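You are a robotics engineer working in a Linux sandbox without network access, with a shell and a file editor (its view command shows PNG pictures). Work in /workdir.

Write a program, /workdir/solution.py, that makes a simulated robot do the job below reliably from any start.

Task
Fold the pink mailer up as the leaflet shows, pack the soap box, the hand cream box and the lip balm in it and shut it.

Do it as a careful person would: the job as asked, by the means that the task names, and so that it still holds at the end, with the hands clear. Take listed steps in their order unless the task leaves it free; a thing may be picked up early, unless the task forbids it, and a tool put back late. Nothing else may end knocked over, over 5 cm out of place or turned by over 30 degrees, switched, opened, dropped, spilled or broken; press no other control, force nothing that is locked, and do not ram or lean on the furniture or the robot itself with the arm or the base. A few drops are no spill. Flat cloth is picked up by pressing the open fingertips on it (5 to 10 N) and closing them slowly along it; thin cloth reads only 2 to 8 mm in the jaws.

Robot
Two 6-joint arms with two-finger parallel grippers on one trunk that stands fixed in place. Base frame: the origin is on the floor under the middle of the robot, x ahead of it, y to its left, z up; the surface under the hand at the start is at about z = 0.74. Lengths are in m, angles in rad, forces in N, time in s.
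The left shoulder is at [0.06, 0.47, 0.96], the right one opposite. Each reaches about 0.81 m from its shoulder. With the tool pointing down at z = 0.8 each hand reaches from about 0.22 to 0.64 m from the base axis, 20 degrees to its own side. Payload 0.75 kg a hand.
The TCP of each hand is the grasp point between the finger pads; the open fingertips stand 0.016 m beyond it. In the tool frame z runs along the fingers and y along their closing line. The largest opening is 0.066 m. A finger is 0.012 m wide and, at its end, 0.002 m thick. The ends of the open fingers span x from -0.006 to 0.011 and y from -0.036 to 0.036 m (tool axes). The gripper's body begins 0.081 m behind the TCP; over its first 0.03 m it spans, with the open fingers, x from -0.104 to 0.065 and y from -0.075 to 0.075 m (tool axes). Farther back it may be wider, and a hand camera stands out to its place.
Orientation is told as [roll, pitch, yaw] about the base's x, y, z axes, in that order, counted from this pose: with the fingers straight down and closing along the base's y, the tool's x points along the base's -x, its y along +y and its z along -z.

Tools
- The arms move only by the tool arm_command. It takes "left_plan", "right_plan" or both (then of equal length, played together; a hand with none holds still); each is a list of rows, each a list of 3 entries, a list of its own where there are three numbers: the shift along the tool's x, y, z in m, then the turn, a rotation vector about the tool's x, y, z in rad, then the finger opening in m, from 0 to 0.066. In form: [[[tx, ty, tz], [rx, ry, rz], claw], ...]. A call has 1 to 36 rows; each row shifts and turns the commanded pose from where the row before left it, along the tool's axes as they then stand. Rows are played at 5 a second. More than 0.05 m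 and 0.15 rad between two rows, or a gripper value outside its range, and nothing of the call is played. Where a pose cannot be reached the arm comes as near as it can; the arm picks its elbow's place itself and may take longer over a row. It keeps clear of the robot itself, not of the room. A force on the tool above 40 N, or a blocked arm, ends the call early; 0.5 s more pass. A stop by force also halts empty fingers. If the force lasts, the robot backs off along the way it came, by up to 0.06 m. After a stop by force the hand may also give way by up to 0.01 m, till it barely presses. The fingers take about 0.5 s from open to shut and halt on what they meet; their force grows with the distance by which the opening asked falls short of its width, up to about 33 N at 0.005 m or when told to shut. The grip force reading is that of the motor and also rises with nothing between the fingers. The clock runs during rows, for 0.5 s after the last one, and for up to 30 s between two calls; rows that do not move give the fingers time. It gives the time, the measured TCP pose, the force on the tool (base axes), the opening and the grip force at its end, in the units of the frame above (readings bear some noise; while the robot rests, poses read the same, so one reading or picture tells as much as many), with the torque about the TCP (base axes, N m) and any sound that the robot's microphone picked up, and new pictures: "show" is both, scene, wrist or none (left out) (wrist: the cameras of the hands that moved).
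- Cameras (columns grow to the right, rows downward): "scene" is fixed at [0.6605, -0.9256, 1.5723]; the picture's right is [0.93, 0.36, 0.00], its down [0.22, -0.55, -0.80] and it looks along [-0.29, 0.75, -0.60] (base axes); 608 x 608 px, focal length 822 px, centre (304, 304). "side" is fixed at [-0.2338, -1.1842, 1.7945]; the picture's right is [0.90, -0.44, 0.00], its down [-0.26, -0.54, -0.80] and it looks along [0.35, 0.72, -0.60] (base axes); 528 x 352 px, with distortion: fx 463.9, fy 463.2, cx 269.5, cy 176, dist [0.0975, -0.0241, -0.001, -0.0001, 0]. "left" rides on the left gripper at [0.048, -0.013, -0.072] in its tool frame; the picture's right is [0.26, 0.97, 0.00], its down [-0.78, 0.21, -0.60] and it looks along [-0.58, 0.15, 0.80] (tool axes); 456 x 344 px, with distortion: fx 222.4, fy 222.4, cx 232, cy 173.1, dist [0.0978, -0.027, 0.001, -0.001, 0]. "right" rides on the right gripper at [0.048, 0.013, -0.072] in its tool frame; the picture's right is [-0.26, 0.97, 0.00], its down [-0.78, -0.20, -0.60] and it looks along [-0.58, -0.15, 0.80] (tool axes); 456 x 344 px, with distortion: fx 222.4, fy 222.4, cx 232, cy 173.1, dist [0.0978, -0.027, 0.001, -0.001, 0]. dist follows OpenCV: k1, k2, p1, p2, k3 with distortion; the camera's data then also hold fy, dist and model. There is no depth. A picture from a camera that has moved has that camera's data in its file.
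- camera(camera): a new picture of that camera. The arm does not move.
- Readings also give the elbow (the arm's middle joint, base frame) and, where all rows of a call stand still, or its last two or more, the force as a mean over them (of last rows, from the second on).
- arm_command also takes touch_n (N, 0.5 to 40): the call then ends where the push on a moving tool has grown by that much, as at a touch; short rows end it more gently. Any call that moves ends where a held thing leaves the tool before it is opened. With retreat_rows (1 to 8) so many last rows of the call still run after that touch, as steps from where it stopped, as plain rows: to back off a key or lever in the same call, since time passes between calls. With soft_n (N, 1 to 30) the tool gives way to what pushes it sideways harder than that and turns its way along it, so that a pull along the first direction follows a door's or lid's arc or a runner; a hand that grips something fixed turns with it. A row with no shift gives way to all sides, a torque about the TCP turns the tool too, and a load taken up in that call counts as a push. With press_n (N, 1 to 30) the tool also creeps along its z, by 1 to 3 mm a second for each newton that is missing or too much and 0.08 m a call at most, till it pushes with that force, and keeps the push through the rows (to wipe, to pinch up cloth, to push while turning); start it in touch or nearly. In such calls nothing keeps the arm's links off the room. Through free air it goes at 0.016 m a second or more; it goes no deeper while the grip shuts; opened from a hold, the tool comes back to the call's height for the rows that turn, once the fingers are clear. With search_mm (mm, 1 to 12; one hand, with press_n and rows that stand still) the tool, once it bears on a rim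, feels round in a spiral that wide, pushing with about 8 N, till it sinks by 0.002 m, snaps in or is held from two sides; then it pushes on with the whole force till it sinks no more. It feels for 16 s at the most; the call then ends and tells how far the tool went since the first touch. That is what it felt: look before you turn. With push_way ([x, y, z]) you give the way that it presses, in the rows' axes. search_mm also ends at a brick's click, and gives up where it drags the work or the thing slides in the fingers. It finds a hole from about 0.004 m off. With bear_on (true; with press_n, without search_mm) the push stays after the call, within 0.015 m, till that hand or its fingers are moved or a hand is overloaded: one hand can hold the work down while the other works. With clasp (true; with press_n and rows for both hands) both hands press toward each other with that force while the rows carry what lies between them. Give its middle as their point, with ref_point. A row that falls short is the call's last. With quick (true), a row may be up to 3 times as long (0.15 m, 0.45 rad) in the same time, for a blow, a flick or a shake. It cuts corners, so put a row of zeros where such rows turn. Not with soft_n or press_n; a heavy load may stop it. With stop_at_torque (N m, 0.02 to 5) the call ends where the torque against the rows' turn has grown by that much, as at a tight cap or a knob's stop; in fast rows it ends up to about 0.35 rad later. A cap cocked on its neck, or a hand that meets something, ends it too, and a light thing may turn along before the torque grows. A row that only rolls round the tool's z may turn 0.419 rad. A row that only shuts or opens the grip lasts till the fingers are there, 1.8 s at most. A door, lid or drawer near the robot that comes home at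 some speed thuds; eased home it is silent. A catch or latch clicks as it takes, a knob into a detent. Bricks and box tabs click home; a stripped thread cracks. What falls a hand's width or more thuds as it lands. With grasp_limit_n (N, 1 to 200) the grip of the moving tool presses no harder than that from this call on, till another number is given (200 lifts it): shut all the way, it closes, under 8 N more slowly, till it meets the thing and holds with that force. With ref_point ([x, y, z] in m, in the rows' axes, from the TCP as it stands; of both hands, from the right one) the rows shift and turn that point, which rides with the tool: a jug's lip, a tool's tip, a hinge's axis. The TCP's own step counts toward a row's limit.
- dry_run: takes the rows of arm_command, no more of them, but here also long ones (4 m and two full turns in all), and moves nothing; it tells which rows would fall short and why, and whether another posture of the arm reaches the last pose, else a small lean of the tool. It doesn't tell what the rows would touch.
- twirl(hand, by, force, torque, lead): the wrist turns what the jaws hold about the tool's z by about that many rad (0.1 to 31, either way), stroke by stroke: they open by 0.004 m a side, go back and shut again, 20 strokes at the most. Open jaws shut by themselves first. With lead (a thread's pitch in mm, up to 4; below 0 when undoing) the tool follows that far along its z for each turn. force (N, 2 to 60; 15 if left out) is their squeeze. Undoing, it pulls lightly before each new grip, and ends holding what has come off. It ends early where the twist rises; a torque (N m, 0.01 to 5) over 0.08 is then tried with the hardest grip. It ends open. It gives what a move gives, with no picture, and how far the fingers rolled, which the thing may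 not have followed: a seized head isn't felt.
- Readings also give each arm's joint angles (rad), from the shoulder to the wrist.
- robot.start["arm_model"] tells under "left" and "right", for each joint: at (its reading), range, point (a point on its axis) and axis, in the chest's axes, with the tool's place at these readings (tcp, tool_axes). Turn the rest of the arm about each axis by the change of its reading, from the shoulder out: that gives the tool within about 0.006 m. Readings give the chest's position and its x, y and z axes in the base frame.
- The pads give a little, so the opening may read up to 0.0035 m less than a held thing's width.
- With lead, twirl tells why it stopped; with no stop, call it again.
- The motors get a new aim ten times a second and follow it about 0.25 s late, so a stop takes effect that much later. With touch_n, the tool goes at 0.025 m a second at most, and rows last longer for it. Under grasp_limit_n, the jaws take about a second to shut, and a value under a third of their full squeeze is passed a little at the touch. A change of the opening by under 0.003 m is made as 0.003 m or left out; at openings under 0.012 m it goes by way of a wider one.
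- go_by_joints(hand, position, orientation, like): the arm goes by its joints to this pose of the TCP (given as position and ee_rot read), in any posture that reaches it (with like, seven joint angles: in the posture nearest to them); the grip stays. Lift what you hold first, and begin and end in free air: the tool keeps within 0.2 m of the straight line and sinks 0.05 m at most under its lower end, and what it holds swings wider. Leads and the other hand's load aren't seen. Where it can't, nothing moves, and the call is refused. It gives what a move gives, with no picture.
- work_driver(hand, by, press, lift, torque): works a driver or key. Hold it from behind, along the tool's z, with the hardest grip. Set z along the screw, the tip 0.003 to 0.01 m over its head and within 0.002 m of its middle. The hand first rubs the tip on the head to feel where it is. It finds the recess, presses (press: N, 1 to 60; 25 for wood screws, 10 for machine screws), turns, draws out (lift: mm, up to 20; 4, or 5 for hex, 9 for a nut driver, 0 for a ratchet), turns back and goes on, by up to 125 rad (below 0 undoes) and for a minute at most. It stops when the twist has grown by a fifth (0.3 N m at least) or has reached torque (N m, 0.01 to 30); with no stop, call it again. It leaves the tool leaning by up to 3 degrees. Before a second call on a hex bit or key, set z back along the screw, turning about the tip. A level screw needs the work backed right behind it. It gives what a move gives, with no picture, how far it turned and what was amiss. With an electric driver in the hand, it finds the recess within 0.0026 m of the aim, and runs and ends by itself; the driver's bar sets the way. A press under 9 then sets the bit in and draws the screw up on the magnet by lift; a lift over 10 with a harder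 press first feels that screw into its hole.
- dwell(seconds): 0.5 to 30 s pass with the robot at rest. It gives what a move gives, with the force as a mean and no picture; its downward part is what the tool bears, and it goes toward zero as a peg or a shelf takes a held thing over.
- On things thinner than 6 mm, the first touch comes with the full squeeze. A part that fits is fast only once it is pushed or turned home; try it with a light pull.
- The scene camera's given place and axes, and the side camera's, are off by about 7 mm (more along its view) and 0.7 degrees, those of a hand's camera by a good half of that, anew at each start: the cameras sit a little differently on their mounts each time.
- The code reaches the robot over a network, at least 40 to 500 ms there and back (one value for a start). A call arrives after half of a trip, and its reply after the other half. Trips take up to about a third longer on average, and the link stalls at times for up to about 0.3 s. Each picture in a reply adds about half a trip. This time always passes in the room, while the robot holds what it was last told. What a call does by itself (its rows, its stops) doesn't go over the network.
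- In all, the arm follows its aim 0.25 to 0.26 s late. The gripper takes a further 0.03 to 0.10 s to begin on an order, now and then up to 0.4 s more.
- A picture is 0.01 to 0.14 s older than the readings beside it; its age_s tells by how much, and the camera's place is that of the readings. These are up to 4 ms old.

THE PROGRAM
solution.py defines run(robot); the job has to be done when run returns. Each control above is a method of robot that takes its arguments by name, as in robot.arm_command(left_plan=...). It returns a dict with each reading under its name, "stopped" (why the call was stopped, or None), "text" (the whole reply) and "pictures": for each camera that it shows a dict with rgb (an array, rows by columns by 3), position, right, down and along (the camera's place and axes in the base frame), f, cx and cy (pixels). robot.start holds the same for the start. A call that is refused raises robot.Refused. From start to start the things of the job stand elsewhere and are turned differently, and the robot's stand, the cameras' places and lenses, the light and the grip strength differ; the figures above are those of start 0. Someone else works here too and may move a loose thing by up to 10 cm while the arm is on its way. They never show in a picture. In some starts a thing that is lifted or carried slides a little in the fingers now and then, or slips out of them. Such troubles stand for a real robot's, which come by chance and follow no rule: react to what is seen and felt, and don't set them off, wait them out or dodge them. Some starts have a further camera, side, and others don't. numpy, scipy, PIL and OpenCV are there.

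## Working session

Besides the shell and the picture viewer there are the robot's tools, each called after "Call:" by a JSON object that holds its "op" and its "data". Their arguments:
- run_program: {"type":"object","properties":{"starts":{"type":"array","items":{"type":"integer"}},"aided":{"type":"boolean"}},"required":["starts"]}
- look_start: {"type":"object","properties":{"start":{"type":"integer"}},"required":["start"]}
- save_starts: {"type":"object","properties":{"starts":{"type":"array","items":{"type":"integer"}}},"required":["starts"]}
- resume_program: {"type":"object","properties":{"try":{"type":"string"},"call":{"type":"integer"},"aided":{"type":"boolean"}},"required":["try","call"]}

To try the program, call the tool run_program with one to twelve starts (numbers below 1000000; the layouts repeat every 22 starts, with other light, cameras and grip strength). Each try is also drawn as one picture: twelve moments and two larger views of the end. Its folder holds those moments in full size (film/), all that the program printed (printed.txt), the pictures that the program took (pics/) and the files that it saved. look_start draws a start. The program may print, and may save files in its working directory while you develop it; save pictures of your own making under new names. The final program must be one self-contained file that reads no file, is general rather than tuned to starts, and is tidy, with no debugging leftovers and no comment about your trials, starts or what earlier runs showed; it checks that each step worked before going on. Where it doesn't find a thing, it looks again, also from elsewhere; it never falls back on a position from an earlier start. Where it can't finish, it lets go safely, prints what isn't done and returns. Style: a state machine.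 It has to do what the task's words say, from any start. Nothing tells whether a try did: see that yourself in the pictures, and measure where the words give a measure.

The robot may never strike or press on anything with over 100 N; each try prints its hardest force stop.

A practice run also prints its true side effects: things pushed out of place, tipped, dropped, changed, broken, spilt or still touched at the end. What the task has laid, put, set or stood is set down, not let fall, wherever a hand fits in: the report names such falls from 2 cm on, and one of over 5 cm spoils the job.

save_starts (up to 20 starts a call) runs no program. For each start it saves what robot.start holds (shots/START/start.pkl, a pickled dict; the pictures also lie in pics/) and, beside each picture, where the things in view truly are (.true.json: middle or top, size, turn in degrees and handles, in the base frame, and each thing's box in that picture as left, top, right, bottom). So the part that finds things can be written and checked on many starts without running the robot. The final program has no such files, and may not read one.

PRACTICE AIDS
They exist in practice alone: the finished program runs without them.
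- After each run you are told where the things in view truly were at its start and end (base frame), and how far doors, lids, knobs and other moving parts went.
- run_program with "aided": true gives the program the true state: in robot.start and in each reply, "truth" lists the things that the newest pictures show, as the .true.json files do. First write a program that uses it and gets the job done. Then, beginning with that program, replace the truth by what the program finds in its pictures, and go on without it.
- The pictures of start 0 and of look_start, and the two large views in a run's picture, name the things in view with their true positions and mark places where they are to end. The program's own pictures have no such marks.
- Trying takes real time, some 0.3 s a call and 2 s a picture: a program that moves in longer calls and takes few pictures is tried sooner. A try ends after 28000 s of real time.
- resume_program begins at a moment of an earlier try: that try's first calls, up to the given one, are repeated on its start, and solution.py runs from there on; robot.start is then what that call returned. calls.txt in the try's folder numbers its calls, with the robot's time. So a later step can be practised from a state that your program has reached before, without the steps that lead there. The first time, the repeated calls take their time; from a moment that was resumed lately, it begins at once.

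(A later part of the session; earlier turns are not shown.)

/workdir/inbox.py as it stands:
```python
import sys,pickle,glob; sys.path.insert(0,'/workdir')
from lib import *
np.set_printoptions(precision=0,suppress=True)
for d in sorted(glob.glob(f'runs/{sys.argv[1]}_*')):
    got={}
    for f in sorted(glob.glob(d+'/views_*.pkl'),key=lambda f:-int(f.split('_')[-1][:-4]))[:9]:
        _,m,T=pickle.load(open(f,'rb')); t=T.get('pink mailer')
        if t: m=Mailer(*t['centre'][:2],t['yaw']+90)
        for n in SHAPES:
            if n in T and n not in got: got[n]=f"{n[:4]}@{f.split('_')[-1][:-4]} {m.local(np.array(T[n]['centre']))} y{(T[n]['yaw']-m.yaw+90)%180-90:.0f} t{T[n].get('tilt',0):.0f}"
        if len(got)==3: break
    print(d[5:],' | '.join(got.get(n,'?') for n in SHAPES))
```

```bash
cd /workdir; cp -r src src_096; python sm.py 096 | cut -c1-600; python inbox.py 096
```

```text
096_start200 shut@682 | END done
096_start201 shut@701 | END done
096_start202 cream@608['MISHAP an item slipped out of the fingers'] cream@624#1['MISHAP the hand cream box is not where it was'] cream@652#2 balm@696['MISHAP an item slipped out of the fingers', 'thud'] balm@716#1['MISHAP an item slipped out of the fingers', 'thud'] balm@750#2['MISHAP the lip balm is not in sight'] balm@803#3['MISHAP the lip balm is not in sight'] balm@843#4 | HALT
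096_start203 balm@606['MISHAP the lip balm is not where it was'] balm@618#1 shut@703['MISHAP the mailer is not seen where it was'] wings@753#1 shut@759#1 | END done
096_start204 front@188 front@235#1 shut@731 | END done
096_start205 room@40['MISHAP the hand cream box is not where it was'] scan@46#1 room@62#1 shut@725 | END done
096_start206 room@40['MISHAP an item slipped out of the fingers'] scan@63#1 room@79#1['MISHAP an item slipped out of the fingers'] scan@91#2 room@107#2 shut@745 | END done
096_start207 room@40['MISHAP the fingers missed the soap box'] scan@51#1 room@67#1 shut@728 | END done
096_start208 room@40['MISHAP the fingers missed the lip balm'] scan@54#1 room@70#1 shut@731 | END done
096_start209 shut@682 | END done
096_start210 shut@607 | END done
096_start211 shut@637 | END done
096_start200 soap@733 [  1. -52.  11.] y2 t0 | hand@733 [  2. -11.  11.] y3 t0 | lip @733 [ 4. 43. 11.] y14 t0
096_start201 soap@749 [  4. -51.  11.] y3 t0 | hand@749 [ 5. -9. 11.] y2 t0 | lip @749 [ 4. 42. 11.] y-88 t0
096_start202 soap@843 [  3. -43.  11.] y6 t0 | hand@843 [-2.  3. 11.] y1 t0 | lip @843 [161. 332.  21.] y2 t90
096_start203 soap@809 [  4. -48.  11.] y5 t0 | hand@809 [ 1. -6. 11.] y3 t0 | lip @809 [-1. 46. 11.] y41 t0
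096_start204 soap@779 [  6. -51.  12.] y2 t0 | hand@779 [ 6. -6. 12.] y2 t0 | lip @779 [ 5. 43. 11.] y80 t0
096_start205 soap@772 [ -0. -51.  11.] y2 t0 | hand@772 [  5. -10.  11.] y2 t0 | lip @772 [ 3. 43. 11.] y85 t0
096_start206 soap@799 [ 10. -50.  12.] y7 t0 | hand@799 [ 6. -8. 12.] y3 t0 | lip @799 [ 4. 43. 11.] y57 t0
096_start207 soap@779 [  0. -53.  11.] y4 t0 | hand@779 [ 2. -9. 11.] y1 t0 | lip @779 [ 3. 43. 11.] y14 t0
096_start208 soap@781 [  2. -52.  11.] y2 t0 | hand@781 [ 2. -7. 11.] y1 t0 | lip @781 [ 0. 45. 11.] y64 t0
096_start209 soap@731 [  3. -49.  12.] y5 t0 | hand@731 [ 5. -6. 12.] y2 t0 | lip @731 [ 7. 43. 11.] y-74 t0
096_start210 soap@654 [  4. -51.  12.] y0 t0 | hand@654 [ -1. -12.  12.] y-4 t0 | lip @654 [ 3. 43. 11.] y-81 t0
096_start211 soap@688 [  3. -52.  12.] y4 t0 | hand@688 [  7. -11.  12.] y2 t0 | lip @688 [ 3. 42. 11.] y84 t0
```

```bash
cd /workdir; ls; wc -l src/*.py; cat stub.py; cat harness.py
```

```text
__pycache__
build.py
clear.py
dev.py
dry.py
e1.py
e2.py
exp.py
final.py
final_085.py
geo.py
harness.py
inbox.py
last.sh
lay.py
lg.sh
lib.py
lib_069.py
lint.py
lv.sh
mont.py
pic.py
pics
runs
shots
sm.py
solution.py
src
src_069
src_081
src_084
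src_085
src_092
src_096
start0
stub.py
sub.py
t1.py
t10.py
t11.py
t12.py
t13.py
t14.py
t15.py
t16.py
t17.py
t2.py
t20.py
t21.py
t22.py
t23.py
t24.py
t25.py
t26.py
t27.py
t28.py
t3.py
t30.py
t31.py
t32.py
t33.py
t34.py
t35.py
t36.py
t37.py
t38.py
t39.py
t4.py
t40.py
t41.py
t42.py
t43.py
t44.py
t45.py
t46.py
t5.py
t6.py
t7.py
t8.py
t9.py
v
viz.py
    53 src/a_head.py
   142 src/b_model.py
   324 src/c_vision.py
   314 src/d_arm.py
   114 src/e_eyes.py
   177 src/f_bench.py
   521 src/g_fold.py
   194 src/h_pack.py
   157 src/i_job.py
     1 src/z_dev.py
  1997 total
import sys; sys.path.insert(0,'/workdir')
from harness import *
def run(robot):
    QUICK.append(1)
    main(robot,stop=lambda j: j.tries[j.state]>=4)
"""dev only: counts calls, logs, checkpoints, truth"""
import sys,os,pickle,copy,time,numpy as np,cv2,glob
np.set_printoptions(precision=1,suppress=True,linewidth=220)
QUICK=[]
def log(*a):
    with open('log.txt','a') as f: print(*a,file=f)
class Spy:
    def __init__(s,robot,n=0): s.r=robot; s.n=n; s.start=robot.start; s.Refused=robot.Refused; s.last=robot.start; s.truth={}; s.all={}; s.known={}
    def __getstate__(s): return {'n':s.n}
    def __getattr__(s,k):
        if k.startswith('__') or k=='r': raise AttributeError(k)
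        f=getattr(s.r,k)
        def g(**kw):
            r=f(**kw); s.n+=1; s.last=r
            if r.get('stopped'): log(f'  #{s.n} STOP',r['stopped'][:90],r.get('left_wrist_force'),r.get('right_wrist_force'))
            for l in r['text'].split('\n'):
                if any(w in l for w in ('short','sound','click','heard')): log(f'  #{s.n} !',l[:200])
            if r.get('pictures'): s.truth={t['name']:t for t in r.get('truth') or []}
            if k!='camera': s.all={}
            if r.get('pictures'): s.all.update(s.truth); s.known.update(s.truth)
            return r
        return g
STOP=[]
def save(job,tag=None):
    log(f'== {job.robot.n} {job.state} ({job.tries[job.state]}) t={job.hands.reply["time_s"]:.0f}')
    pickle.dump(job,open(f'ck_{tag or job.robot.n}.pkl','wb'))
    if not tag and STOP and STOP[0](job): raise Halt
class Halt(Exception): pass
def main(robot,run=None,call=None,stop=None,first=None):
    import lib,traceback
    if stop: STOP[:]=[stop]
    j=load(robot,run,call) if run else lib.Job(Spy(robot))
    try:
        if first: first(j)
        j.run(); log('END',j.state)
    except Halt: log('HALT')
    except Exception: log(traceback.format_exc()[-700:])
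    truth(j,('scene',),True)
def seen_items(job,views):
    T=job.robot.known
    log('  items',{n[:4]:(it.centre[:2]*1e3).round().tolist()+([((it.centre[:2]-T[n]['centre'][:2])*1e3).round().tolist()] if n in T else []) for n,it in job.items.items()},len(job.clutter))
    pickle.dump(views,open(f'scan_{job.robot.n:03d}.pkl','wb'))
def load(robot,run,tag):
    import lib; lib.Item.__new__.__defaults__=(False,)
    job=pickle.load(open(glob.glob(f'/workdir/runs/{run}*/ck_{tag}.pkl')[0],'rb')); job.robot.__init__(robot,job.robot.n); job.__dict__.setdefault('fetched',set(['lip balm'])); return job
def short(n): return n.replace('pink mailer ','').replace('left ','L.').replace('right ','R.').replace(' wall','').replace('wall ','')
def truth(job,cams=('scene',),force=False):
    T={}
    if QUICK and not force: return
    for c in cams: job.robot.camera(camera=c); T.update(job.robot.truth)
    m=T.get('pink mailer')
    log(f'  #{job.robot.n} T:',m and (m['centre'],round(m['yaw']+90),m['tilt']),', '.join(f"{short(n)} {t['now']:.0f}" for n,t in T.items() if abs(t.get('now',0))>0.9))
    return T
def st(job,tag,*arms):
    for a in arms:
        w=a.where(a.aim.finger); log(f'#{job.robot.n} {tag}',a.hand[0],'tip',job.mailer.local(w.point),'lag',a.lag()@job.mailer.axes*1000,'F',a.force,'gap %.1f'%(a.gap*1000))

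NAMES={'front':'front wall','back':'back wall','lid':'lid','tuck':'tuck flap'}
for h in('left','right'):
    for a,b in(('front ear','front ear'),('back ear','back ear'),('outer','outer wall'),('top','wall top'),('inner','inner wall'),('wing','lid wing')): NAMES[f'{h} {a}']=f'{h} {b}'
def seen(job,m,fit,views):
    import lib
    T=job.robot.all; t=T.get('pink mailer'); s=''
    if t: s='err %.0f %.0f %.0f|'%((m.x-t['centre'][0])*1000,(m.y-t['centre'][1])*1000,m.yaw-t['yaw']-90)
    for n,v in m.folds.items():
        t=T.get('pink mailer '+NAMES.get(n,'?'))
        if abs(v-job.mailer.folds[n])>.5 or t and abs(t['now']-v)>5: s+=f" {short(n)} {v:.0f}/"+(f"{t['now']:.0f}" if t else '?')
    log(f'  #{job.robot.n} SEEN %.3f %.3f %.0f share %.2f n %d'%(m.x,m.y,m.yaw,fit.share,fit.agree),s)
    ims=[]
    for v in views:
        im=np.ascontiguousarray(v.rgb[:,:,::-1]); k=2 if v.arm else 1.5; im=cv2.resize(im,None,fx=k,fy=k)
        for plate,R,t in m.plates():
            o=plate.outline; d=(o[:,None]+(np.roll(o,-1,0)-o)[:,None]*np.linspace(0,1,6)[:,None]).reshape(-1,3)
            cv2.polylines(im,[np.round(((v.project(d@R.T+t)+.5)*k-.5)*8).astype(np.int32)],True,(0,255,0),1,cv2.LINE_AA,3)
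        cv2.imwrite(f'seen_{job.robot.n:03d}_{v.name}.jpg',im)
    pickle.dump((views,m,dict(T)),open(f'views_{job.robot.n:03d}.pkl','wb'))
def wall(j,tag,arm):
    if QUICK: return st(j,tag,arm)
    j.robot.camera(camera=arm.hand); t=dict(j.robot.truth); j.robot.camera(camera='scene'); t.update(j.robot.truth); h=arm.hand
    if 'pink mailer back wall' not in t: j.robot.camera(camera=j.hands.other(arm).hand); t.update(j.robot.truth)
    a=[t.get('pink mailer '+n,{}).get('now',np.nan) for n in(h+' outer wall',h+' wall top',h+' inner wall','front wall','back wall')]
    log(j.robot.n,tag,np.array(a),'roll %.1f'%(a[1]+a[2]),'gap %.1f'%(arm.gap*1e3),'grip',j.hands.reply[h+'_grasp_force'],'F',arm.force,'tip',j.mailer.local(arm.where(arm.aim.finger).point))
```

```bash
cd /workdir; cat src/h_pack.py
```

```text
# ---------------------------------------------------------------- packing

# Where each item comes down in the box and where it is slid to (u, v); the cream pushes the soap aside to make room.
PLACES = {'soap box': [(4, -36)], 'hand cream box': [(1, 12), (3, -5)], 'lip balm': [(2, 44)]}


def leaning(pitch):
    """The tool's axes with its camera toward +x, its fingers closing along y and its wrist pitched back by so many degrees."""
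    return tool_axes(ry(-pitch) @ (0, 0, 1), (0, -1, 0))


class Packing(Folding):
    """Finds the three items, clears them out of the way of the folding, and lays them in the box."""

    def __init__(self, robot):
        super().__init__(robot)
        self.fetched, self.packed = set(), set()
        self.fetched_by = self.right    # the arm that last went for an item

    def scan(self):
        """Looks over the table to both sides of the mailer, each time from a little elsewhere."""
        views, (dx, dy) = [], ((0, 0), (0.04, -0.07), (-0.03, 0.05), (0.07, 0))[self.attempt % 4]
        for ahead, x, y in (0.42, -0.55, 0), (0.52, -0.25, -0.5), (0.34, 0.05, -0.5), (0.42, 0.05, 0.5):
            aims = {}
            for arm, lean in product(self.arms, (0.2, 0.6, 1)):
                aim = self.viewpoint(arm, vec(ahead + dx, (0.33 + dy) * arm.side, TABLE), (x * lean, y * lean * arm.side, 1), 0.37)
                if arm not in aims or aim.clearance(rim_points(self.mailer)) > 0.05:
                    aims[arm] = aim
            self.hands.travel_both(aims)
            views += [self.eyes.from_hand(arm) for arm in self.arms]
        self.hands.travel_both({arm: self.parked(arm) for arm in self.arms})
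        views += self.eyes.from_room()
        found = {name: search_item(views, name, self.mailer) for name in SHAPES if name not in self.packed}
        if 'lip balm' in self.fetched - self.packed and not found['lip balm']:
            found['lip balm'] = search_upturned_tin(views)
        self.items = {name: item for name, item in found.items() if item}
        tall = (self.clutter[:, 2] > TABLE + 0.05) & (np.abs(self.clutter[:, 1] - WORK_Y) > 0.3)
        self.clutter = np.unique(np.vstack([self.clutter[tall], find_clutter(views, self.items.values())]), axis=0)
        seen_items(self, views)

    def hand_for(self, item):
        return self.left if item.centre[1] > self.mailer.y else self.right

    def can_reach(self, item, aim):
        """A wrist that is nearly straight moves badly; a round item can always be taken from a side that avoids it."""
        return all(self.hand_for(item).reaches(aim.shifted(vec(0, 0, rise)), 0.5 if item.round else 0.25) for rise in (0, 0.085))

    def grasp_of(self, item, packing):
        """The best way to take the item from above, or None; for packing, only a way that also fits into the box."""
        obstacles, ways = self.obstacles(item.name), []
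        headings = range(0, 360, 20) if item.round else (0, 180, 10, -10, 170, 190)
        for heading, pitch, roll, offset in product(headings, (15, 23, 7, 31, -3, -15, -27), (0, 6, -6, 13, -13), (0, 0.015, -0.015)):
            if not (packing and (pitch < -5 or abs(roll) > 6) or offset and (packing or item.round)):
                skew = 0 if item.round else abs((heading + 90) % 180 - 90)
                ways.append((abs(pitch - 15) / 10 + abs(roll) / 5 + skew / 9 + abs(offset) / 0.012, heading, pitch, roll, offset))
        gap = min(item.width + 0.022, OPEN)
        for margin, (_, heading, pitch, roll, offset) in product((0.02, 0.01), sorted(ways)):
            point = item.centre * (1, 1, 0) + item.axes[:, 0] * offset + (0, 0, TABLE + 0.0045 + gap / 2 * np.radians(abs(roll)))
            aim = Aim(point, rz(item.yaw + heading) @ rx(roll) @ leaning(pitch), gap)
            if aim.clearance(obstacles) > margin and self.can_reach(item, aim):
                return aim
        return None

    def pick(self, name, grasp):
        """Takes an item; gives how it lies in the hand: its centre and axes in the frame of the hand's aim."""
        item = self.items[name]
        arm = self.fetched_by = self.hand_for(item)
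        self.move_clear(arm, grasp.shifted(vec(0, 0, 0.06)), (0.1, 0.17, 0.25), name)
        del self.items[name]
        self.fetched.add(name)
        view, sigmas = self.eyes.from_hand(arm), [0.01, 0.01, 0.002, 0.01, 0.01, 0.15]
        found = fit_item(view, item, sigmas)
        if found is None:
            view.dark[:] = False    # in the hand's shadow an item may look as dark as a finger
            found = fit_item(view, item, sigmas)
        if found is None:
            raise Mishap(f'the {name} is not where it was')
        twist = rz(found.yaw - item.yaw)
        grasp = grasp._replace(point=vec(*(found.centre + twist @ (grasp.point - item.centre))[:2], grasp.point[2]), axes=twist @ grasp.axes)
        item = Item.lying(name, *found.centre[:2], found.yaw, item.upturned)
        self.hands.travel(arm, grasp.shifted(vec(0, 0, 0.022)), touch_n=14)
        self.hands.settle(arm)
        self.hands.go(arm, grasp, step=0.006)
        self.hands.go(arm, grasp._replace(gap=0), grasp_limit_n=8)
        if arm.gap > item.width + 0.002:    # a fingertip drags on the table
            self.hands.go(arm, arm.aim.shifted(vec(0, 0, 0.003)), rest=3)
        st(self, f'gripped {name}', arm)
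        if not 0.012 < arm.gap < item.width + 0.008:
            raise Mishap(f'the fingers missed the {name}')
        self.hands.loaded, hand = arm, arm.where()
        self.carry(arm.aim.shifted(vec(0, 0, 0.03)), step=0.01)
        return item._replace(centre=(item.centre - hand.point) @ hand.axes * (1, 0, 1), axes=hand.axes.T @ item.axes)

    def carry(self, *aims, step):
        arm = self.hands.loaded
        self.hands.go(arm, *aims, step=step)
        if arm.gap < 0.01:
            raise Mishap('an item slipped out of the fingers')

    def look_at_load(self, held):
        """Measures anew how an item lies in the hand."""
        view, hand = self.eyes.from_hand(self.hands.loaded), self.hands.loaded.where()
        found = fit_item(view, held._replace(centre=hand.point + hand.axes @ held.centre, axes=hand.axes @ held.axes),
                         [0.005, 0.005 if held.round else 0.002, 0.002, 0.03, 0.1, 0.08])
        return held._replace(centre=(found.centre - hand.point) @ hand.axes, axes=hand.axes.T @ found.axes) if found else held

    def set_down(self, height):
        """Lowers the load till the fingertips are at that height, and lets go."""
        arm = self.hands.loaded
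        self.carry(arm.aim._replace(point=vec(*arm.aim.point[:2], height), push=vec(0, 0, -2)), step=0.006)
        st(self, 'set down', arm)
        self.hands.loaded = None
        self.withdraw(arm, arm.gap + 0.009, 0.1)

    def room_from_folding(self, item):
        """How far (m) an item lies from where the blank and the hand at its wing will pass."""
        start = self.mailer
        way = vec(self.flat_place() - start.x, WORK_Y - start.y, -start.yaw)
        places = [start.moved(*way * share) for share in (0.3, 0.6, 1)] + [Mailer(x, WORK_Y, 0) for x in (0.33, WORK_X, WORK_X + 0.015)]
        wing = [(x, WORK_Y + v, 0) for x in np.arange(0.4, 0.6, 0.01) for v in (0.16, 0.18)]
        points = np.vstack([wing] + [points_of(place) for place in places for points_of in (rim_points, face_points)])
        return KDTree(points[:, :2]).query(rim_points(item)[:, :2])[0].min()

    def in_the_way(self):
        return [name for name, item in self.items.items() if self.room_from_folding(item) < 0.045 or not self.grasp_of(item, True)]

    def free_spot(self, item, grasp):
        """The item, lying at a place that is clear and from which it can be packed, and the hand's aim there."""
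        arm, obstacles = self.hand_for(item), self.obstacles(item.name)
        others, spots = KDTree(obstacles[:, :2]), []
        for x, y in product(np.arange(0.27, 0.6, 0.02), np.arange(0.22, 0.44, 0.02) * arm.side):
            for turned in (0,) if item.round else (0, 30, -30, 60, -60, 90, -90):
                spot = Item.lying(item.name, x, y, item.yaw + turned)
                room = others.query(rim_points(spot)[::4, :2])[0].min()
                if room > 0.025:
                    spots.append((np.linalg.norm(spot.centre - item.centre) + abs(turned) / 1500 - 4 * min(room, 0.07), x, y, turned))
        for _, x, y, turned in sorted(spots):
            spot = Item.lying(item.name, x, y, item.yaw + turned, item.upturned)
            aim = Aim(spot.centre + rz(turned) @ (grasp.point - item.centre), rz(turned) @ grasp.axes, grasp.gap)
            if (aim.clearance(obstacles) > 0.025 and self.room_from_folding(spot) > 0.055 and self.can_reach(item, aim)
                    and self.grasp_of(spot, True)):
                return spot, aim._replace(gap=0)
        return None

    def move_aside(self, name):
        """Lays an item at a free spot; tells whether there was one, and a way to take it."""
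        grasp = self.grasp_of(self.items[name], True) or self.grasp_of(self.items[name], False)
        plan = grasp and self.free_spot(self.items[name], grasp)
        if plan:
            (spot, aim), arm = plan, self.hand_for(self.items[name])
            log('   aside', name, spot.centre * 1000, spot.yaw)
            self.pick(name, grasp)
            self.move_clear(arm, aim.shifted(vec(0, 0, 0.03)), (0.04, 0.1, 0.17), step=0.02)
            self.set_down(aim.point[2] - 0.001)
            self.items[name] = spot
            self.move_clear(arm, self.parked(arm), (0.1, 0.25))
        return bool(plan)

    def find_again(self, name):
        """Looks for an item that was moved or fell; if it may lie close by the box, that is set farther off."""
        self.scan()
        if name not in self.items or abs(self.mailer.local(self.items[name].centre)[1]) < HALF_WIDTH + 85:
            self.set_box(WORK_Y - 0.08 * self.fetched_by.side)
            self.scan()
        if name not in self.items:
            raise Mishap(f'the {name} is not in sight')

    def pack(self, name):
        if name in self.items:
            self.set_box(WORK_Y)
        else:
            self.find_again(name)
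        arm, grasp = self.hand_for(self.items[name]), self.grasp_of(self.items[name], True)
        if grasp is None:
            if not self.move_aside(name):
                del self.items[name]
            raise Mishap(f'the {name} cannot be packed as it lay')
        held, (first, *_), (*_, last) = self.pick(name, grasp), PLACES[name], PLACES[name]
        self.move_clear(arm, Aim(self.mailer.point(0, first[1], 95), self.mailer.axes @ leaning(15), 0), (0.095, 0.17, 0.25))
        held = self.look_at_load(held)
        self.look([arm], 0.004)
        skew = 0 if held.round else (held._replace(axes=leaning(15) @ held.axes).yaw + 90) % 180 - 90
        axes = self.mailer.axes @ rz(-skew) @ leaning(15)

        def aim(u, v, rise):
            return Aim(self.mailer.point(u, v, CARD + rise + SHAPES[name].half[2] * 1000) - axes @ held.centre, axes, 0)

        for rise in 70, 25:
            self.carry(aim(*first, rise), step=0.012)
            self.hands.settle(arm)
        if first != last:
            self.carry(aim(*first, 4), aim(*last, 4), step=0.006)
            self.insist(arm, (1, 1, 0))
        self.set_down(aim(*last, -1).point[2])
```

```bash
cd /workdir; cat src/a_head.py src/b_model.py src/c_vision.py
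```

```text
"""Folds the pink mailer as its leaflet shows, packs the soap, the hand cream and the lip balm in it, and shuts it.

The job is a state machine (Job.states): each state does one step and then looks whether it worked. A model of the
mailer, with an angle for each crease, is fitted to the pictures, and all moves are planned on that model. The arms
are soft and read a little wrong, so their errors are measured against the flat blank first, and forces are exerted
by leading the command beyond the touch.
"""
import re
from collections import Counter
from contextlib import suppress
from functools import partial
from itertools import islice, product
from typing import Callable, NamedTuple

import cv2
import numpy as np
from scipy import ndimage
from scipy.optimize import least_squares
from scipy.spatial import KDTree
from scipy.spatial.transform import Rotation

TABLE = 0.74
SHOULDER = (0.06, 0.47)
SIDE = {'left': 1, 'right': -1}
DOWN = np.diag([-1.0, 1.0, -1.0])


def vec(*values):
    return np.array(values, float)


def unit(a):
    return np.asarray(a, float) / np.linalg.norm(a)


def turn(rotvec):
    return cv2.Rodrigues(np.asarray(rotvec, float))[0]


def rotvec_of(matrix):
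    return Rotation.from_matrix(matrix).as_rotvec()


def rx(degrees):
    return turn(vec(np.radians(degrees), 0, 0))


def ry(degrees):
    return turn(vec(0, np.radians(degrees), 0))


def rz(degrees):
    return turn(vec(0, 0, np.radians(degrees)))
# ---------------------------------------------------------------- shapes
# Mailer frame: origin on the table under the middle of the base, u toward the
# lid, v to the left, w up. Outlines and places in this frame are in mm.

CARD = 3.0
HALF_DEPTH, HALF_WIDTH, HEIGHT = 56.5, 98.3, 63.0


class Plate:
    """A prism: its outline, points along the rims of both faces with the rims' directions, and points all over it (m)."""

    def __init__(self, outline, thickness):
        self.outline = np.array([(u, v, 0) for u, v in outline]) / 1000
        self.half = vec(0, 0, thickness / 2000)
        points, ways = [], []
        for a, b in zip(self.outline, np.roll(self.outline, -1, axis=0)):
            count = max(1, round(np.linalg.norm(b - a) / 0.004))
            points += [a + (b - a) * (i + 0.5) / count for i in range(count)]
            ways += [unit(b - a)] * count
        self.rim, self.ways = np.vstack([points + self.half, points - self.half]), np.vstack([ways, ways])
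        contour = self.outline[:, :2].astype(np.float32)
        u, v = (np.arange(low + 0.003, high, 0.012) for low, high in zip(contour.min(0), contour.max(0)))
        self.face = np.array([(a, b, 0) for a in u for b in v if cv2.pointPolygonTest(contour, (a, b), False) > 0])


def mirrored(half):
    return half + [(u, -v) for u, v in half[::-1]]


def make_panels():
    """name: (parent, point on the hinge, hinge axis, plate), all on the flat blank"""
    panels = {
        'base': (None, (0, 0), (1, 0), mirrored([(-56.5, 98.3), (56.5, 98.3)])),
        'front': ('base', (-56.5, 0), (0, 1), mirrored([(-109, 3), (-112, 8), (-119, 10), (-119, 95), (-56.5, 95)])),
        'back': ('base', (56.5, 0), (0, -1), mirrored([(56.5, 95), (119.4, 95)])),
        'lid': ('back', (119.4, 0), (0, -1), mirrored([(119.4, 87.5), (229.1, 87.5)])),
        'tuck': ('lid', (229.1, 0), (0, -1), mirrored([(229.1, 86), (266, 86), (273, 84.6), (279, 80.7),
                                                      (283, 75), (284.5, 68)])),
    }
    ear = [(60, 95), (60, 142), (63, 145), (103, 145), (116, 122), (118, 95)]
    sides = {
        'front ear': ('front', 95, [(-u, v) for u, v in ear]),
        'back ear': ('back', 95, ear),
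        'outer': ('base', 98.3, [(-56.5, 98.3), (-56.5, 161.3), (56.5, 161.3), (56.5, 98.3)]),
        'top': ('{} outer', 161.3, [(-53, 161.3), (-53, 168.3), (53, 168.3), (53, 161.3)]),
        'inner': ('{} top', 168.3, [(-53, 168.3), (-50.5, 229), (-39, 229), (-38, 232), (-22, 232), (-21, 229),
                                    (21, 229), (22, 232), (38, 232), (39, 229), (50.5, 229), (53, 168.3)]),
        'wing': ('lid', 87.5, [(121, 87.5), (123, 98), (131, 111), (145, 124), (170, 140), (199, 141), (220, 87.5)]),
    }
    for hand, s in SIDE.items():
        for name, (parent, v0, outline) in sides.items():
            panels[f'{hand} {name}'] = (parent.format(hand), (0, s * v0), (s, 0), [(u, s * v) for u, v in outline])
    return {name: (parent, vec(*point, 0) / 1000, vec(*axis, 0), Plate(outline, CARD))
            for name, (parent, point, axis, outline) in panels.items()}


PANELS = make_panels()


class Mailer:
    """Where the mailer lies (x, y in m, yaw in degrees) and how far each crease is folded (degrees)."""
    colour = 'mailer'

    def __init__(self, x, y, yaw, folds=None):
        self.x, self.y, self.yaw = x, y, yaw
        self.folds = dict.fromkeys(PANELS, 0.0) | (folds or {})
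        self.origin, self.axes = vec(x, y, TABLE), rz(yaw)

    def moved(self, x, y, yaw):
        return Mailer(self.x + x, self.y + y, self.yaw + yaw, self.folds)

    def folded(self, folds):
        return Mailer(self.x, self.y, self.yaw, self.folds | folds)

    def point(self, u, v, w):
        return self.origin + self.axes @ vec(u, v, w) / 1000

    def local(self, point):
        return (point - self.origin) @ self.axes * 1000

    def frames(self):
        """For each panel (R, t), which carry its place on the flat blank into the base frame."""
        out = {'base': (self.axes, self.point(0, 0, CARD / 2))}
        for name, (parent, point, axis, _) in PANELS.items():
            if parent:
                R, t = out[parent]
                fold = turn(axis * np.radians(self.folds[name]))
                out[name] = R @ fold, t + R @ (point - fold @ point)
        return out

    def plates(self):
        return [(PANELS[name][3], R, t) for name, (R, t) in self.frames().items()]


def oblong(length, width):
    return mirrored([(-length / 2, width / 2), (length / 2, width / 2)])


TIN = [(21 * np.cos(a), 21 * np.sin(a)) for a in np.radians(range(0, 360, 15))]
TIN_BOTTOM = Plate(TIN, 0.5)
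SHAPES = {'soap box': Plate(oblong(68, 44), 17), 'hand cream box': Plate(oblong(95, 28), 17), 'lip balm': Plate(TIN, 16)}


class Item(NamedTuple):
    """One of the things to pack; its first axis runs along its length."""
    name: str
    centre: np.ndarray
    axes: np.ndarray
    upturned: bool      # the lip balm's tin, after a fall: only its bare bottom shows

    @classmethod
    def lying(cls, name, x, y, yaw, upturned=False):
        return cls(name, vec(x, y, TABLE + SHAPES[name].half[2]), rz(yaw), upturned)

    @property
    def colour(self):
        return 'bare metal' if self.upturned else self.name

    @property
    def round(self):
        return len(SHAPES[self.name].outline) > 4

    @property
    def width(self):
        return np.ptp(SHAPES[self.name].outline[:, 1])

    @property
    def yaw(self):
        return np.degrees(np.arctan2(self.axes[1, 0], self.axes[0, 0]))

    def plates(self):
        if self.upturned:
            return [(TIN_BOTTOM, self.axes, self.centre + self.axes @ SHAPES[self.name].half)]
        return [(SHAPES[self.name], self.axes, self.centre)]


def rim_points(thing):
    return np.vstack([plate.rim @ R.T + t for plate, R, t in thing.plates()])


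def face_points(thing):
    return np.vstack([plate.face @ R.T + t for plate, R, t in thing.plates()])
# ---------------------------------------------------------------- pictures

class View:
    """A picture with its camera, and maps of its colours that do not depend on the light."""

    def __init__(self, picture):
        self.rgb = np.asarray(picture['rgb'])
        axes = np.array([picture['right'], picture['down'], picture['along']], float).T
        self.given = self.pose = np.array(picture['position'], float), Rotation.from_matrix(axes).as_matrix()
        self.focal = vec(picture['f'], picture.get('fy', picture['f']))
        self.centre = vec(picture['cx'], picture['cy'])
        self.dist = np.array(picture.get('dist', np.zeros(5)), float)
        smooth = cv2.GaussianBlur(self.rgb.astype(np.float32), (0, 0), 0.7)
        logs = np.log(smooth + 6)
        self.bright = smooth.max(axis=2) / np.percentile(smooth.max(axis=2), 90)
        magenta = logs[..., 0] + logs[..., 2] - 2 * logs[..., 1]
        warm = logs[..., 0] - logs[..., 2]
        grey = (self.bright > 0.55) & (np.abs(magenta) < 0.2) & (np.abs(warm) < 0.4)
        if grey.sum() > 500:
            magenta, warm = magenta - np.median(magenta[grey]), warm - np.median(warm[grey])
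        self.dark = (self.bright < 0.3) & ((magenta < 0.45) | (self.bright < 0.12))
        pink = (magenta > 0.2) & (magenta < 0.55) & (warm > 0.05) & (warm < 0.35)
        self.bare = (self.bright > 0.45) & (pink | (np.abs(magenta) < 0.12) & (np.abs(warm) < 0.15))
        solid = cv2.morphologyEx(np.uint8(~self.bare), cv2.MORPH_OPEN, np.ones((3, 3)))
        regions = cv2.connectedComponents(np.pad(solid, 1, constant_values=1))[1]
        self.surroundings = cv2.dilate(np.uint8(regions == regions[0, 0]), np.ones((3, 3)))[1:-1, 1:-1] > 0
        metal = (np.abs(magenta) < 0.17) & (np.abs(warm) < 0.33) & ~self.dark
        sheen = logs[..., 1] - ndimage.gaussian_filter(logs[..., 1] * metal, 6) / ndimage.gaussian_filter(metal + 1e-4, 6)
        self.marks = {'soap box': magenta < -0.2, 'hand cream box': warm - np.abs(magenta) / 2 > 0.35,
                      'lip balm': (magenta > 0.45) & (magenta - warm > 0.4), 'bare metal': metal}
        self.tints = {name: np.clip(tint, 0, 1) for name, tint in (
            ('mailer', magenta / 0.38), ('soap box', -magenta / 0.36), ('bare metal', metal * (0.5 + 7 * sheen)),
            ('hand cream box', (warm - np.abs(magenta) / 2) / 0.55), ('lip balm', (magenta + 3 * np.minimum(warm, 0)) / 0.3))}

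    def project(self, points, pose=None):
        position, axes = pose or self.pose
        q = (points - position) @ axes
        depth = np.maximum(q[..., 2], 1e-3)
        x, y = q[..., 0] / depth, q[..., 1] / depth
        k1, k2, p1, p2, k3 = self.dist
        r2 = np.minimum(x * x + y * y, 2.5)
        gain = 1 + r2 * (k1 + r2 * (k2 + r2 * k3))
        lens = np.stack([x * gain + (2 * p1 * x * y + p2 * (r2 + 2 * x * x)) * (r2 < 2.5),
                         y * gain + (2 * p2 * x * y + p1 * (r2 + 2 * y * y)) * (r2 < 2.5)], -1)
        return np.clip(lens * self.focal + self.centre, -2e4, 2e4)

    def inside(self, pixels, margin=0):
        rows, cols = self.dark.shape
        return ((pixels[..., 0] >= margin) & (pixels[..., 0] <= cols - 1 - margin)
                & (pixels[..., 1] >= margin) & (pixels[..., 1] <= rows - 1 - margin))

    def normals(self, points, ways, pose):
        """Pixels of points on lines, and the lines' normals in the picture."""
        pixels = self.project(points, pose)
        along = self.project(points + 0.001 * ways, pose) - pixels
        return pixels, along[:, ::-1] * [1, -1] / (np.linalg.norm(along, axis=1, keepdims=True) + 1e-9)

    def silhouette(self, plates, pose=None, scale=1):
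        position, axes = pose or self.pose
        mask = np.zeros(np.multiply(self.dark.shape, scale), np.uint8)
        for plate, R, t in plates:
            sides = np.roll(plate.outline, -1, axis=0) - plate.outline
            dense = (plate.outline[:, None] + sides[:, None] * np.linspace(0, 1, 8, endpoint=False)[:, None])
            for layer in np.linspace(-1, 1, 3 + round(plate.half[2] / 0.0006) // 4 * 4):
                points = (dense.reshape(-1, 3) + layer * plate.half) @ R.T + t
                points = points[(points - position) @ axes[:, 2] > 0.01]
                if len(points) > 2:
                    pixels = (self.project(points, pose) + 0.5) * scale - 0.5
                    cv2.fillPoly(mask, [np.round(pixels * 8).astype(np.int32)], 1, shift=3)
        return mask


def sample(image, pixels):
    grid = np.asarray(pixels, np.float32)
    flat = grid.reshape(-1, grid.shape[-2], 2)
    values = cv2.remap(np.asarray(image, np.float32), flat, None, cv2.INTER_LINEAR, borderMode=cv2.BORDER_REPLICATE)
    return values.reshape(grid.shape[:-1])


def nudged(pose, change):
    return pose[0] + change[:3], turn(change[3:6]) @ pose[1]


def find_steps(view, tint, blind, pixels, normals, reach):
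    """Along each normal, the nearest place where the tint falls away. Gives which were found, and their pixels."""
    steps = np.arange(-reach - 4, reach + 4.1)
    line = pixels[:, None] + steps[:, None] * normals[:, None]
    values, hidden = sample(tint, line), (sample(blind, line) > 0.5) | ~view.inside(line)

    def mean(profile, shifts):
        return sum(profile[:, 4 + k:len(steps) - 4 + k] for k in shifts) / len(shifts)

    drop = mean(values, (-3, -2, -1)) - mean(values, (1, 2, 3))
    usable = (mean(hidden * 1.0, (-4, -3, 3, 4)) == 0) & (drop > 0.45)
    score = np.where(usable, drop - 0.3 * np.abs(steps[4:-4]) / max(reach, 6), -1)
    best, rows = score.argmax(1), np.arange(len(pixels))
    window = values[rows[:, None], best[:, None] + np.arange(1, 8)]
    high, low = window[:, :2].mean(1), window[:, -2:].mean(1)
    share = np.clip((window - low[:, None]) / np.maximum(high - low, 0.2)[:, None], 0, 1)
    return score[rows, best] > 0, pixels + (steps[best + 4] + share.sum(1) - 3.5)[:, None] * normals


def robust_step(residuals, p, sigmas, reach):
    """One Gauss-Newton step on residuals in pixels, with Gaussian priors about zero.

    Gives the new parameters, their covariance and the number of residuals that agree with them.
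    """
    r = residuals(p)
    jacobian = np.stack([(residuals(p + step * 0.01) - r) / 0.01 for step in np.diag(sigmas)], 1)
    move = np.zeros(len(p))
    for scale in (reach / 2, reach / 3, reach / 4, reach / 5):
        weights = 0.3 / (1 + ((r + jacobian @ move) / max(scale, 0.8)) ** 2) ** 2 / max(scale, 1)
        normal = jacobian.T @ (jacobian * weights[:, None]) + np.eye(len(p))
        move = -np.linalg.solve(normal, jacobian.T @ (weights * r) + p / sigmas)
    agree = int((np.abs(r + jacobian @ move) < 1.5).sum())
    return p + move * sigmas, np.linalg.inv(normal) * np.outer(sigmas, sigmas), agree


def match_outline(view, thing, pose, reach):
    """Pairs the silhouette of a thing with the picture's edges.

    Gives the indices of the rim points, their outward normals, the pixels found and the number of points in sight.
    """
    plates, points = thing.plates(), rim_points(thing)
    pixels, normals = view.normals(points, np.vstack([plate.ways @ R.T for plate, R, _ in plates]), pose)
    across = pixels[:, None] + vec(-3, -1, 1, 3)[:, None] * normals[:, None]
    cover = sample(view.silhouette(plates, pose, 2), (across + 0.5) * 2 - 0.5) > 0.5
    outward = cover[:, :2].all(1) & ~cover[:, 2:].any(1)
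    inward = cover[:, 2:].all(1) & ~cover[:, :2].any(1)
    normals[inward] *= -1
    index = np.flatnonzero((outward | inward) & view.inside(pixels, 4) & ((points - pose[0]) @ pose[1][:, 2] > 0.02))
    if len(index) == 0:
        return index, normals[index], pixels[index], 0
    found, edges = find_steps(view, view.tints[thing.colour], view.dark, pixels[index], normals[index], reach)
    in_sight = int((sample(view.dark, across[index]) < 0.5).all(1).sum())
    return index[found], normals[index][found], edges[found], in_sight


class Fit(NamedTuple):
    values: np.ndarray
    covariance: np.ndarray
    agree: int      # points of the silhouette that lie on an edge
    share: float    # their share of those in sight


def refine(views, state_of, sigmas, reaches=(24, 16, 10, 6, 4, 3)):
    """Fits parameters so that a thing's silhouette meets the pictures'.

    state_of(parameters) gives the thing and one camera pose for each view.
    """
    sigmas = np.asarray(sigmas, float)
    fit = Fit(np.zeros(len(sigmas)), np.diag(sigmas ** 2), 0, 0.0)
    for reach in reaches:
        thing, poses = state_of(fit.values)
        matches = [match_outline(view, thing, pose, reach) for view, pose in zip(views, poses)]

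        def residuals(p):
            model, cameras = state_of(p)
            points = rim_points(model)
            return np.concatenate([((view.project(points[index], pose) - edges) * normals).sum(1)
                                   for view, pose, (index, normals, edges, _) in zip(views, cameras, matches)])

        if sum(len(match[0]) for match in matches) >= 8:
            values, covariance, agree = robust_step(residuals, fit.values, sigmas, reach)
            fit = Fit(values, covariance, agree, agree / max(sum(match[3] for match in matches), 1))
    return fit


def overlap(views, thing):
    """How well a thing's silhouette covers its colour in the views, and nothing else."""
    return sum(((2 * view.tints[thing.colour] - 1) * ~view.dark)[view.silhouette(thing.plates()) > 0].sum() for view in views)


def fit_mount(views):
    """How a hand camera sits off its given pose (tool frame), from the outline of the fingertips; None if unseen."""
    lines = (((18.6, 8.8, -20), (11.5, -1.4, 11), 14), ((7, 0, 16), (1.2, 0, 16), 6), ((-1.3, 0, 13), (-6.9, 0, -20), 14))
    ways = np.vstack([[-s * unit(np.subtract(b, a) * vec(1, s, 1))] * n for s in (1, -1) for a, b, n in lines])
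    finger = np.vstack([np.linspace(a, b, n) for a, b, n in lines]) / 1000

    def outline(view, p):
        play = p[6:].reshape(-1, 2)[views.index(view)]
        points = [(finger + vec(0, view.gap / 2 + shift, 0)) * (1, s, 1) for s, shift in zip((1, -1), play)]
        return view.normals(np.vstack(points), ways, nudged(view.in_tool, p))

    sigmas = np.r_[0.003, 0.003, 0.004, 0.007, 0.007, 0.007, [0.0007] * 2 * len(views)]
    values, agree = np.zeros(len(sigmas)), 0
    for reach in (24, 18, 12, 8, 5, 3):
        lines_seen = [outline(view, values) for view in views]
        steps = [find_steps(view, np.clip((0.6 - view.bright) / 0.45, 0, 1), view.bright < 0, *line, reach)
                 for view, line in zip(views, lines_seen)]

        def residuals(p):
            return np.concatenate([((outline(view, p)[0] - edges) * normals).sum(1)[found]
                                   for view, (_, normals), (found, edges) in zip(views, lines_seen, steps)])

        values, _, agree = robust_step(residuals, values, sigmas, reach)
    log('   mount', round(agree / len(ways) / len(views), 2), values[:6] * [1e3, 1e3, 1e3, 57, 57, 57], values[6:] * 1e3)
    return values[:6] if agree > 0.4 * len(ways) * len(views) else None


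def search_table(views, lying, yaws, cell, hidden=()):
    """Likely places of a flat thing, the best first: where its top covers its colour in the views, with none around.

    lying(x, y, yaw) makes the thing.
    """
    plate, _, centre = lying(0, 0, 0).plates()[0]
    x, y = np.meshgrid(np.arange(0.0, 0.8, cell), np.arange(-0.6, 0.6, cell), indexing='ij')
    grid = np.stack([x, y, np.full_like(x, centre[2] + plate.half[2])], -1)
    votes, voters = np.zeros_like(x), np.zeros_like(x)
    for view in views:
        pixels, tint = view.project(grid), view.tints[lying(0, 0, 0).colour]
        blind = view.dark | view.surroundings & (tint < 0.8) | cv2.dilate(view.silhouette(hidden), np.ones((5, 5))).astype(bool)
        in_sight = view.inside(pixels) * (1 - sample(blind, pixels))
        votes += (2 * sample(tint, pixels) - 1) * in_sight
        voters += in_sight
    reach = int(np.linalg.norm(rim_points(lying(0, 0, 0))[:, :2], axis=1).max() / cell) + 7
    evidence = np.pad(votes / np.maximum(voters, 1), reach).astype(np.float32)
    best, best_yaw = np.full_like(x, -1), np.zeros_like(x)
    for yaw in yaws:
        shape = np.zeros((2 * reach + 1, 2 * reach + 1), np.uint8)
        for plate, R, t in lying(0, 0, yaw).plates():
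            cv2.fillPoly(shape, [np.round((plate.outline @ R.T + t)[:, 1::-1] / cell + reach).astype(np.int32)], 1)
        around = cv2.dilate(shape, np.ones((13, 13))) - shape
        inner = cv2.matchTemplate(evidence, (shape / shape.sum()).astype(np.float32), cv2.TM_CCORR)
        outer = cv2.matchTemplate(np.maximum(evidence, 0), (around / around.sum()).astype(np.float32), cv2.TM_CCORR)
        best_yaw[inner - outer > best] = yaw
        best = np.maximum(best, inner - outer)
    best[np.hypot(x - SHOULDER[0], np.abs(y) - SHOULDER[1]) > 0.73] = -1
    while best.max() > 0.1:
        peak = np.unravel_index(best.argmax(), best.shape)
        log('   peak', f'{best[peak]:.2f}@{x[peak]:.2f},{y[peak]:.2f}')
        yield lying(x[peak], y[peak], best_yaw[peak])
        best[np.hypot(x - x[peak], y - y[peak]) < 0.05] = -1


def search_blank(views):
    return next(search_table(views, Mailer, range(-180, 180, 3), 0.005), None)


def search_mailer(views, mailer):
    """Places near the given one at which the mailer, folded as it is, would lie on its colour in the views."""
    points, scores = face_points(mailer)[::4] - mailer.origin, {}
    shifts = np.array(list(product(np.arange(-0.12, 0.121, 0.015), np.arange(-0.12, 0.121, 0.015), [0])))
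    for yaw in range(-48, 49, 8):
        total = 0
        for view in views:
            pixels = view.project(mailer.origin + shifts[:, None] + points @ rz(yaw).T)
            total += np.mean(sample((view.tints['mailer'] - 0.6) * ~view.dark, pixels) * view.inside(pixels), axis=1)
        scores[(*shifts[total.argmax(), :2], yaw)] = total.max()
    return [mailer.moved(*move) for move in sorted(scores, key=scores.get, reverse=True)[:3]]


def shifted_between(before, after, blank):
    """Whether the blank has moved between two pictures of a fixed camera."""
    places = []
    for view in before, after:
        fit = refine([view], lambda p: (blank.moved(*p), [view.given]), [0.02, 0.02, 6])
        places.append(np.r_[fit.values / (0.004, 0.004, 1.5), fit.share / 0.25])
    log('   shift', *places)
    return np.abs(places[0] - places[1]).max() > 1


def seen_in_box(views, name, mailer):
    """Whether a view shows a patch of the item's colour inside the box, or the lip balm's bare bottom at its left end."""
    def patch(colour, rightmost):
        floor = np.array([[mailer.point(u, v, CARD + 16) for u in range(-52, 53, 2)] for v in range(rightmost, 87, 2)])
        return np.max([cv2.blur(sample(view.marks[colour] & (view.bright > 0.15), view.project(floor)), (15, 15)) for view in views if view.arm])

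    log('   in box', name, round(patch(name, -86), 2), round(patch('bare metal', 16), 2))
    return patch(name, -86) > 0.25 or name == 'lip balm' and patch('bare metal', 16) > 0.5


def search_item(views, name, mailer):
    """Where the item lies on the table, or None."""
    disc = Item.lying(name, 0, 0, 0).round
    for guess in islice(search_table(views, partial(Item.lying, name), [0] if disc else range(0, 180, 6), 0.0025,
                                     mailer.plates() if disc or mailer.folds['back'] > 30 else ()), 4):
        if sum(fit_item(view, guess, [0.006, 0.006, 0.001, 0.01, 0.01, 0.1]) is not None for view in views) >= 2:
            return guess
    return None


def search_upturned_tin(views):
    """Where the lip balm lies upside down, or None: several views must show a disc of bare metal with a darker rim all round."""
    x, y = np.meshgrid(np.arange(0.15, 0.75, 0.002), np.arange(-0.56, 0.56, 0.002), indexing='ij')
    grid, rings = np.stack([x, y, np.full_like(x, TABLE + 0.016)], -1), []
    for view in views:
        pixels = view.project(grid)
        top = sample(view.tints['bare metal'], pixels) * view.inside(pixels)
        inner, outer = ([np.roll(top, cells, (0, 1)) for cells in np.rint(np.multiply(TIN[::2], scale)).astype(int)] for scale in (0.41, 0.59))
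        rings.append(cv2.dilate(np.sort(np.subtract(inner, outer), axis=0)[2], np.ones((3, 3))))
    score = np.sort(rings, axis=0)[-3:-1].mean(axis=0)
    peak = np.unravel_index(score.argmax(), score.shape)
    log('   peak', f'{score[peak]:.2f}@{x[peak]:.2f},{y[peak]:.2f}')
    return Item.lying('lip balm', x[peak], y[peak], 0, upturned=True) if score[peak] > 0.3 else None


def fit_item(view, item, sigmas):
    """Moves and turns an item (by about sigmas, in m and rad along its axes) till it meets the picture; None if it does not."""
    def state_of(p):
        return item._replace(centre=item.centre + item.axes @ p[:3], axes=item.axes @ turn(p[3:] * (1, 1, not item.round))), [view.pose]

    fit = refine([view], state_of, sigmas, (20, 14, 10, 6, 4, 3))
    log('   fit', f'{fit.share:.2f}/{fit.agree}', fit.values * [1e3, 1e3, 1e3, 57, 57, 57])
    return state_of(fit.values)[0] if fit.share > (0.35 if item.upturned else 0.55) and fit.agree > 12 else None


def find_clutter(views, items):
    """Points in the other things that stand on the table: columns under places through which no view sees the table."""
    x, y, z = np.meshgrid(np.arange(0.2, 0.62, 0.007), np.arange(-0.6, 0.6, 0.007), TABLE + np.arange(0.025, 0.16, 0.008), indexing='ij')
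    grid = np.stack([x, y, z], -1).reshape(len(x), -1, 3)
    free, witnesses = np.zeros(grid.shape[:2], bool), np.zeros(grid.shape[:2])
    for item in items:
        free |= (KDTree(face_points(item)[:, :2]).query(grid[..., :2])[0] < 0.014) & (grid[..., 2] < TABLE + 0.06)
    for view in views:
        pixels = view.project(grid)
        known = np.zeros_like(view.bare)
        for item in items:
            known |= (cv2.dilate(view.silhouette(item.plates()), np.ones((7, 7))) > 0) & (view.bright > 0.45)
        free |= view.inside(pixels) & (sample(cv2.erode(np.uint8(view.bare | known), np.ones((5, 5))), pixels) > 0.5)
        witnesses += view.inside(pixels) & (sample(~(view.bare | view.surroundings | known), pixels) > 0.5)
    lumps, _ = ndimage.label((~free & (witnesses >= 2)).reshape(x.shape), np.ones((3, 3, 3)))
    filled = (lumps > 0) & (np.bincount(lumps.ravel())[lumps] >= 5)
    return grid.reshape(*x.shape, 3)[np.logical_or.accumulate(filled[..., ::-1], axis=2)[..., ::-1]]
```

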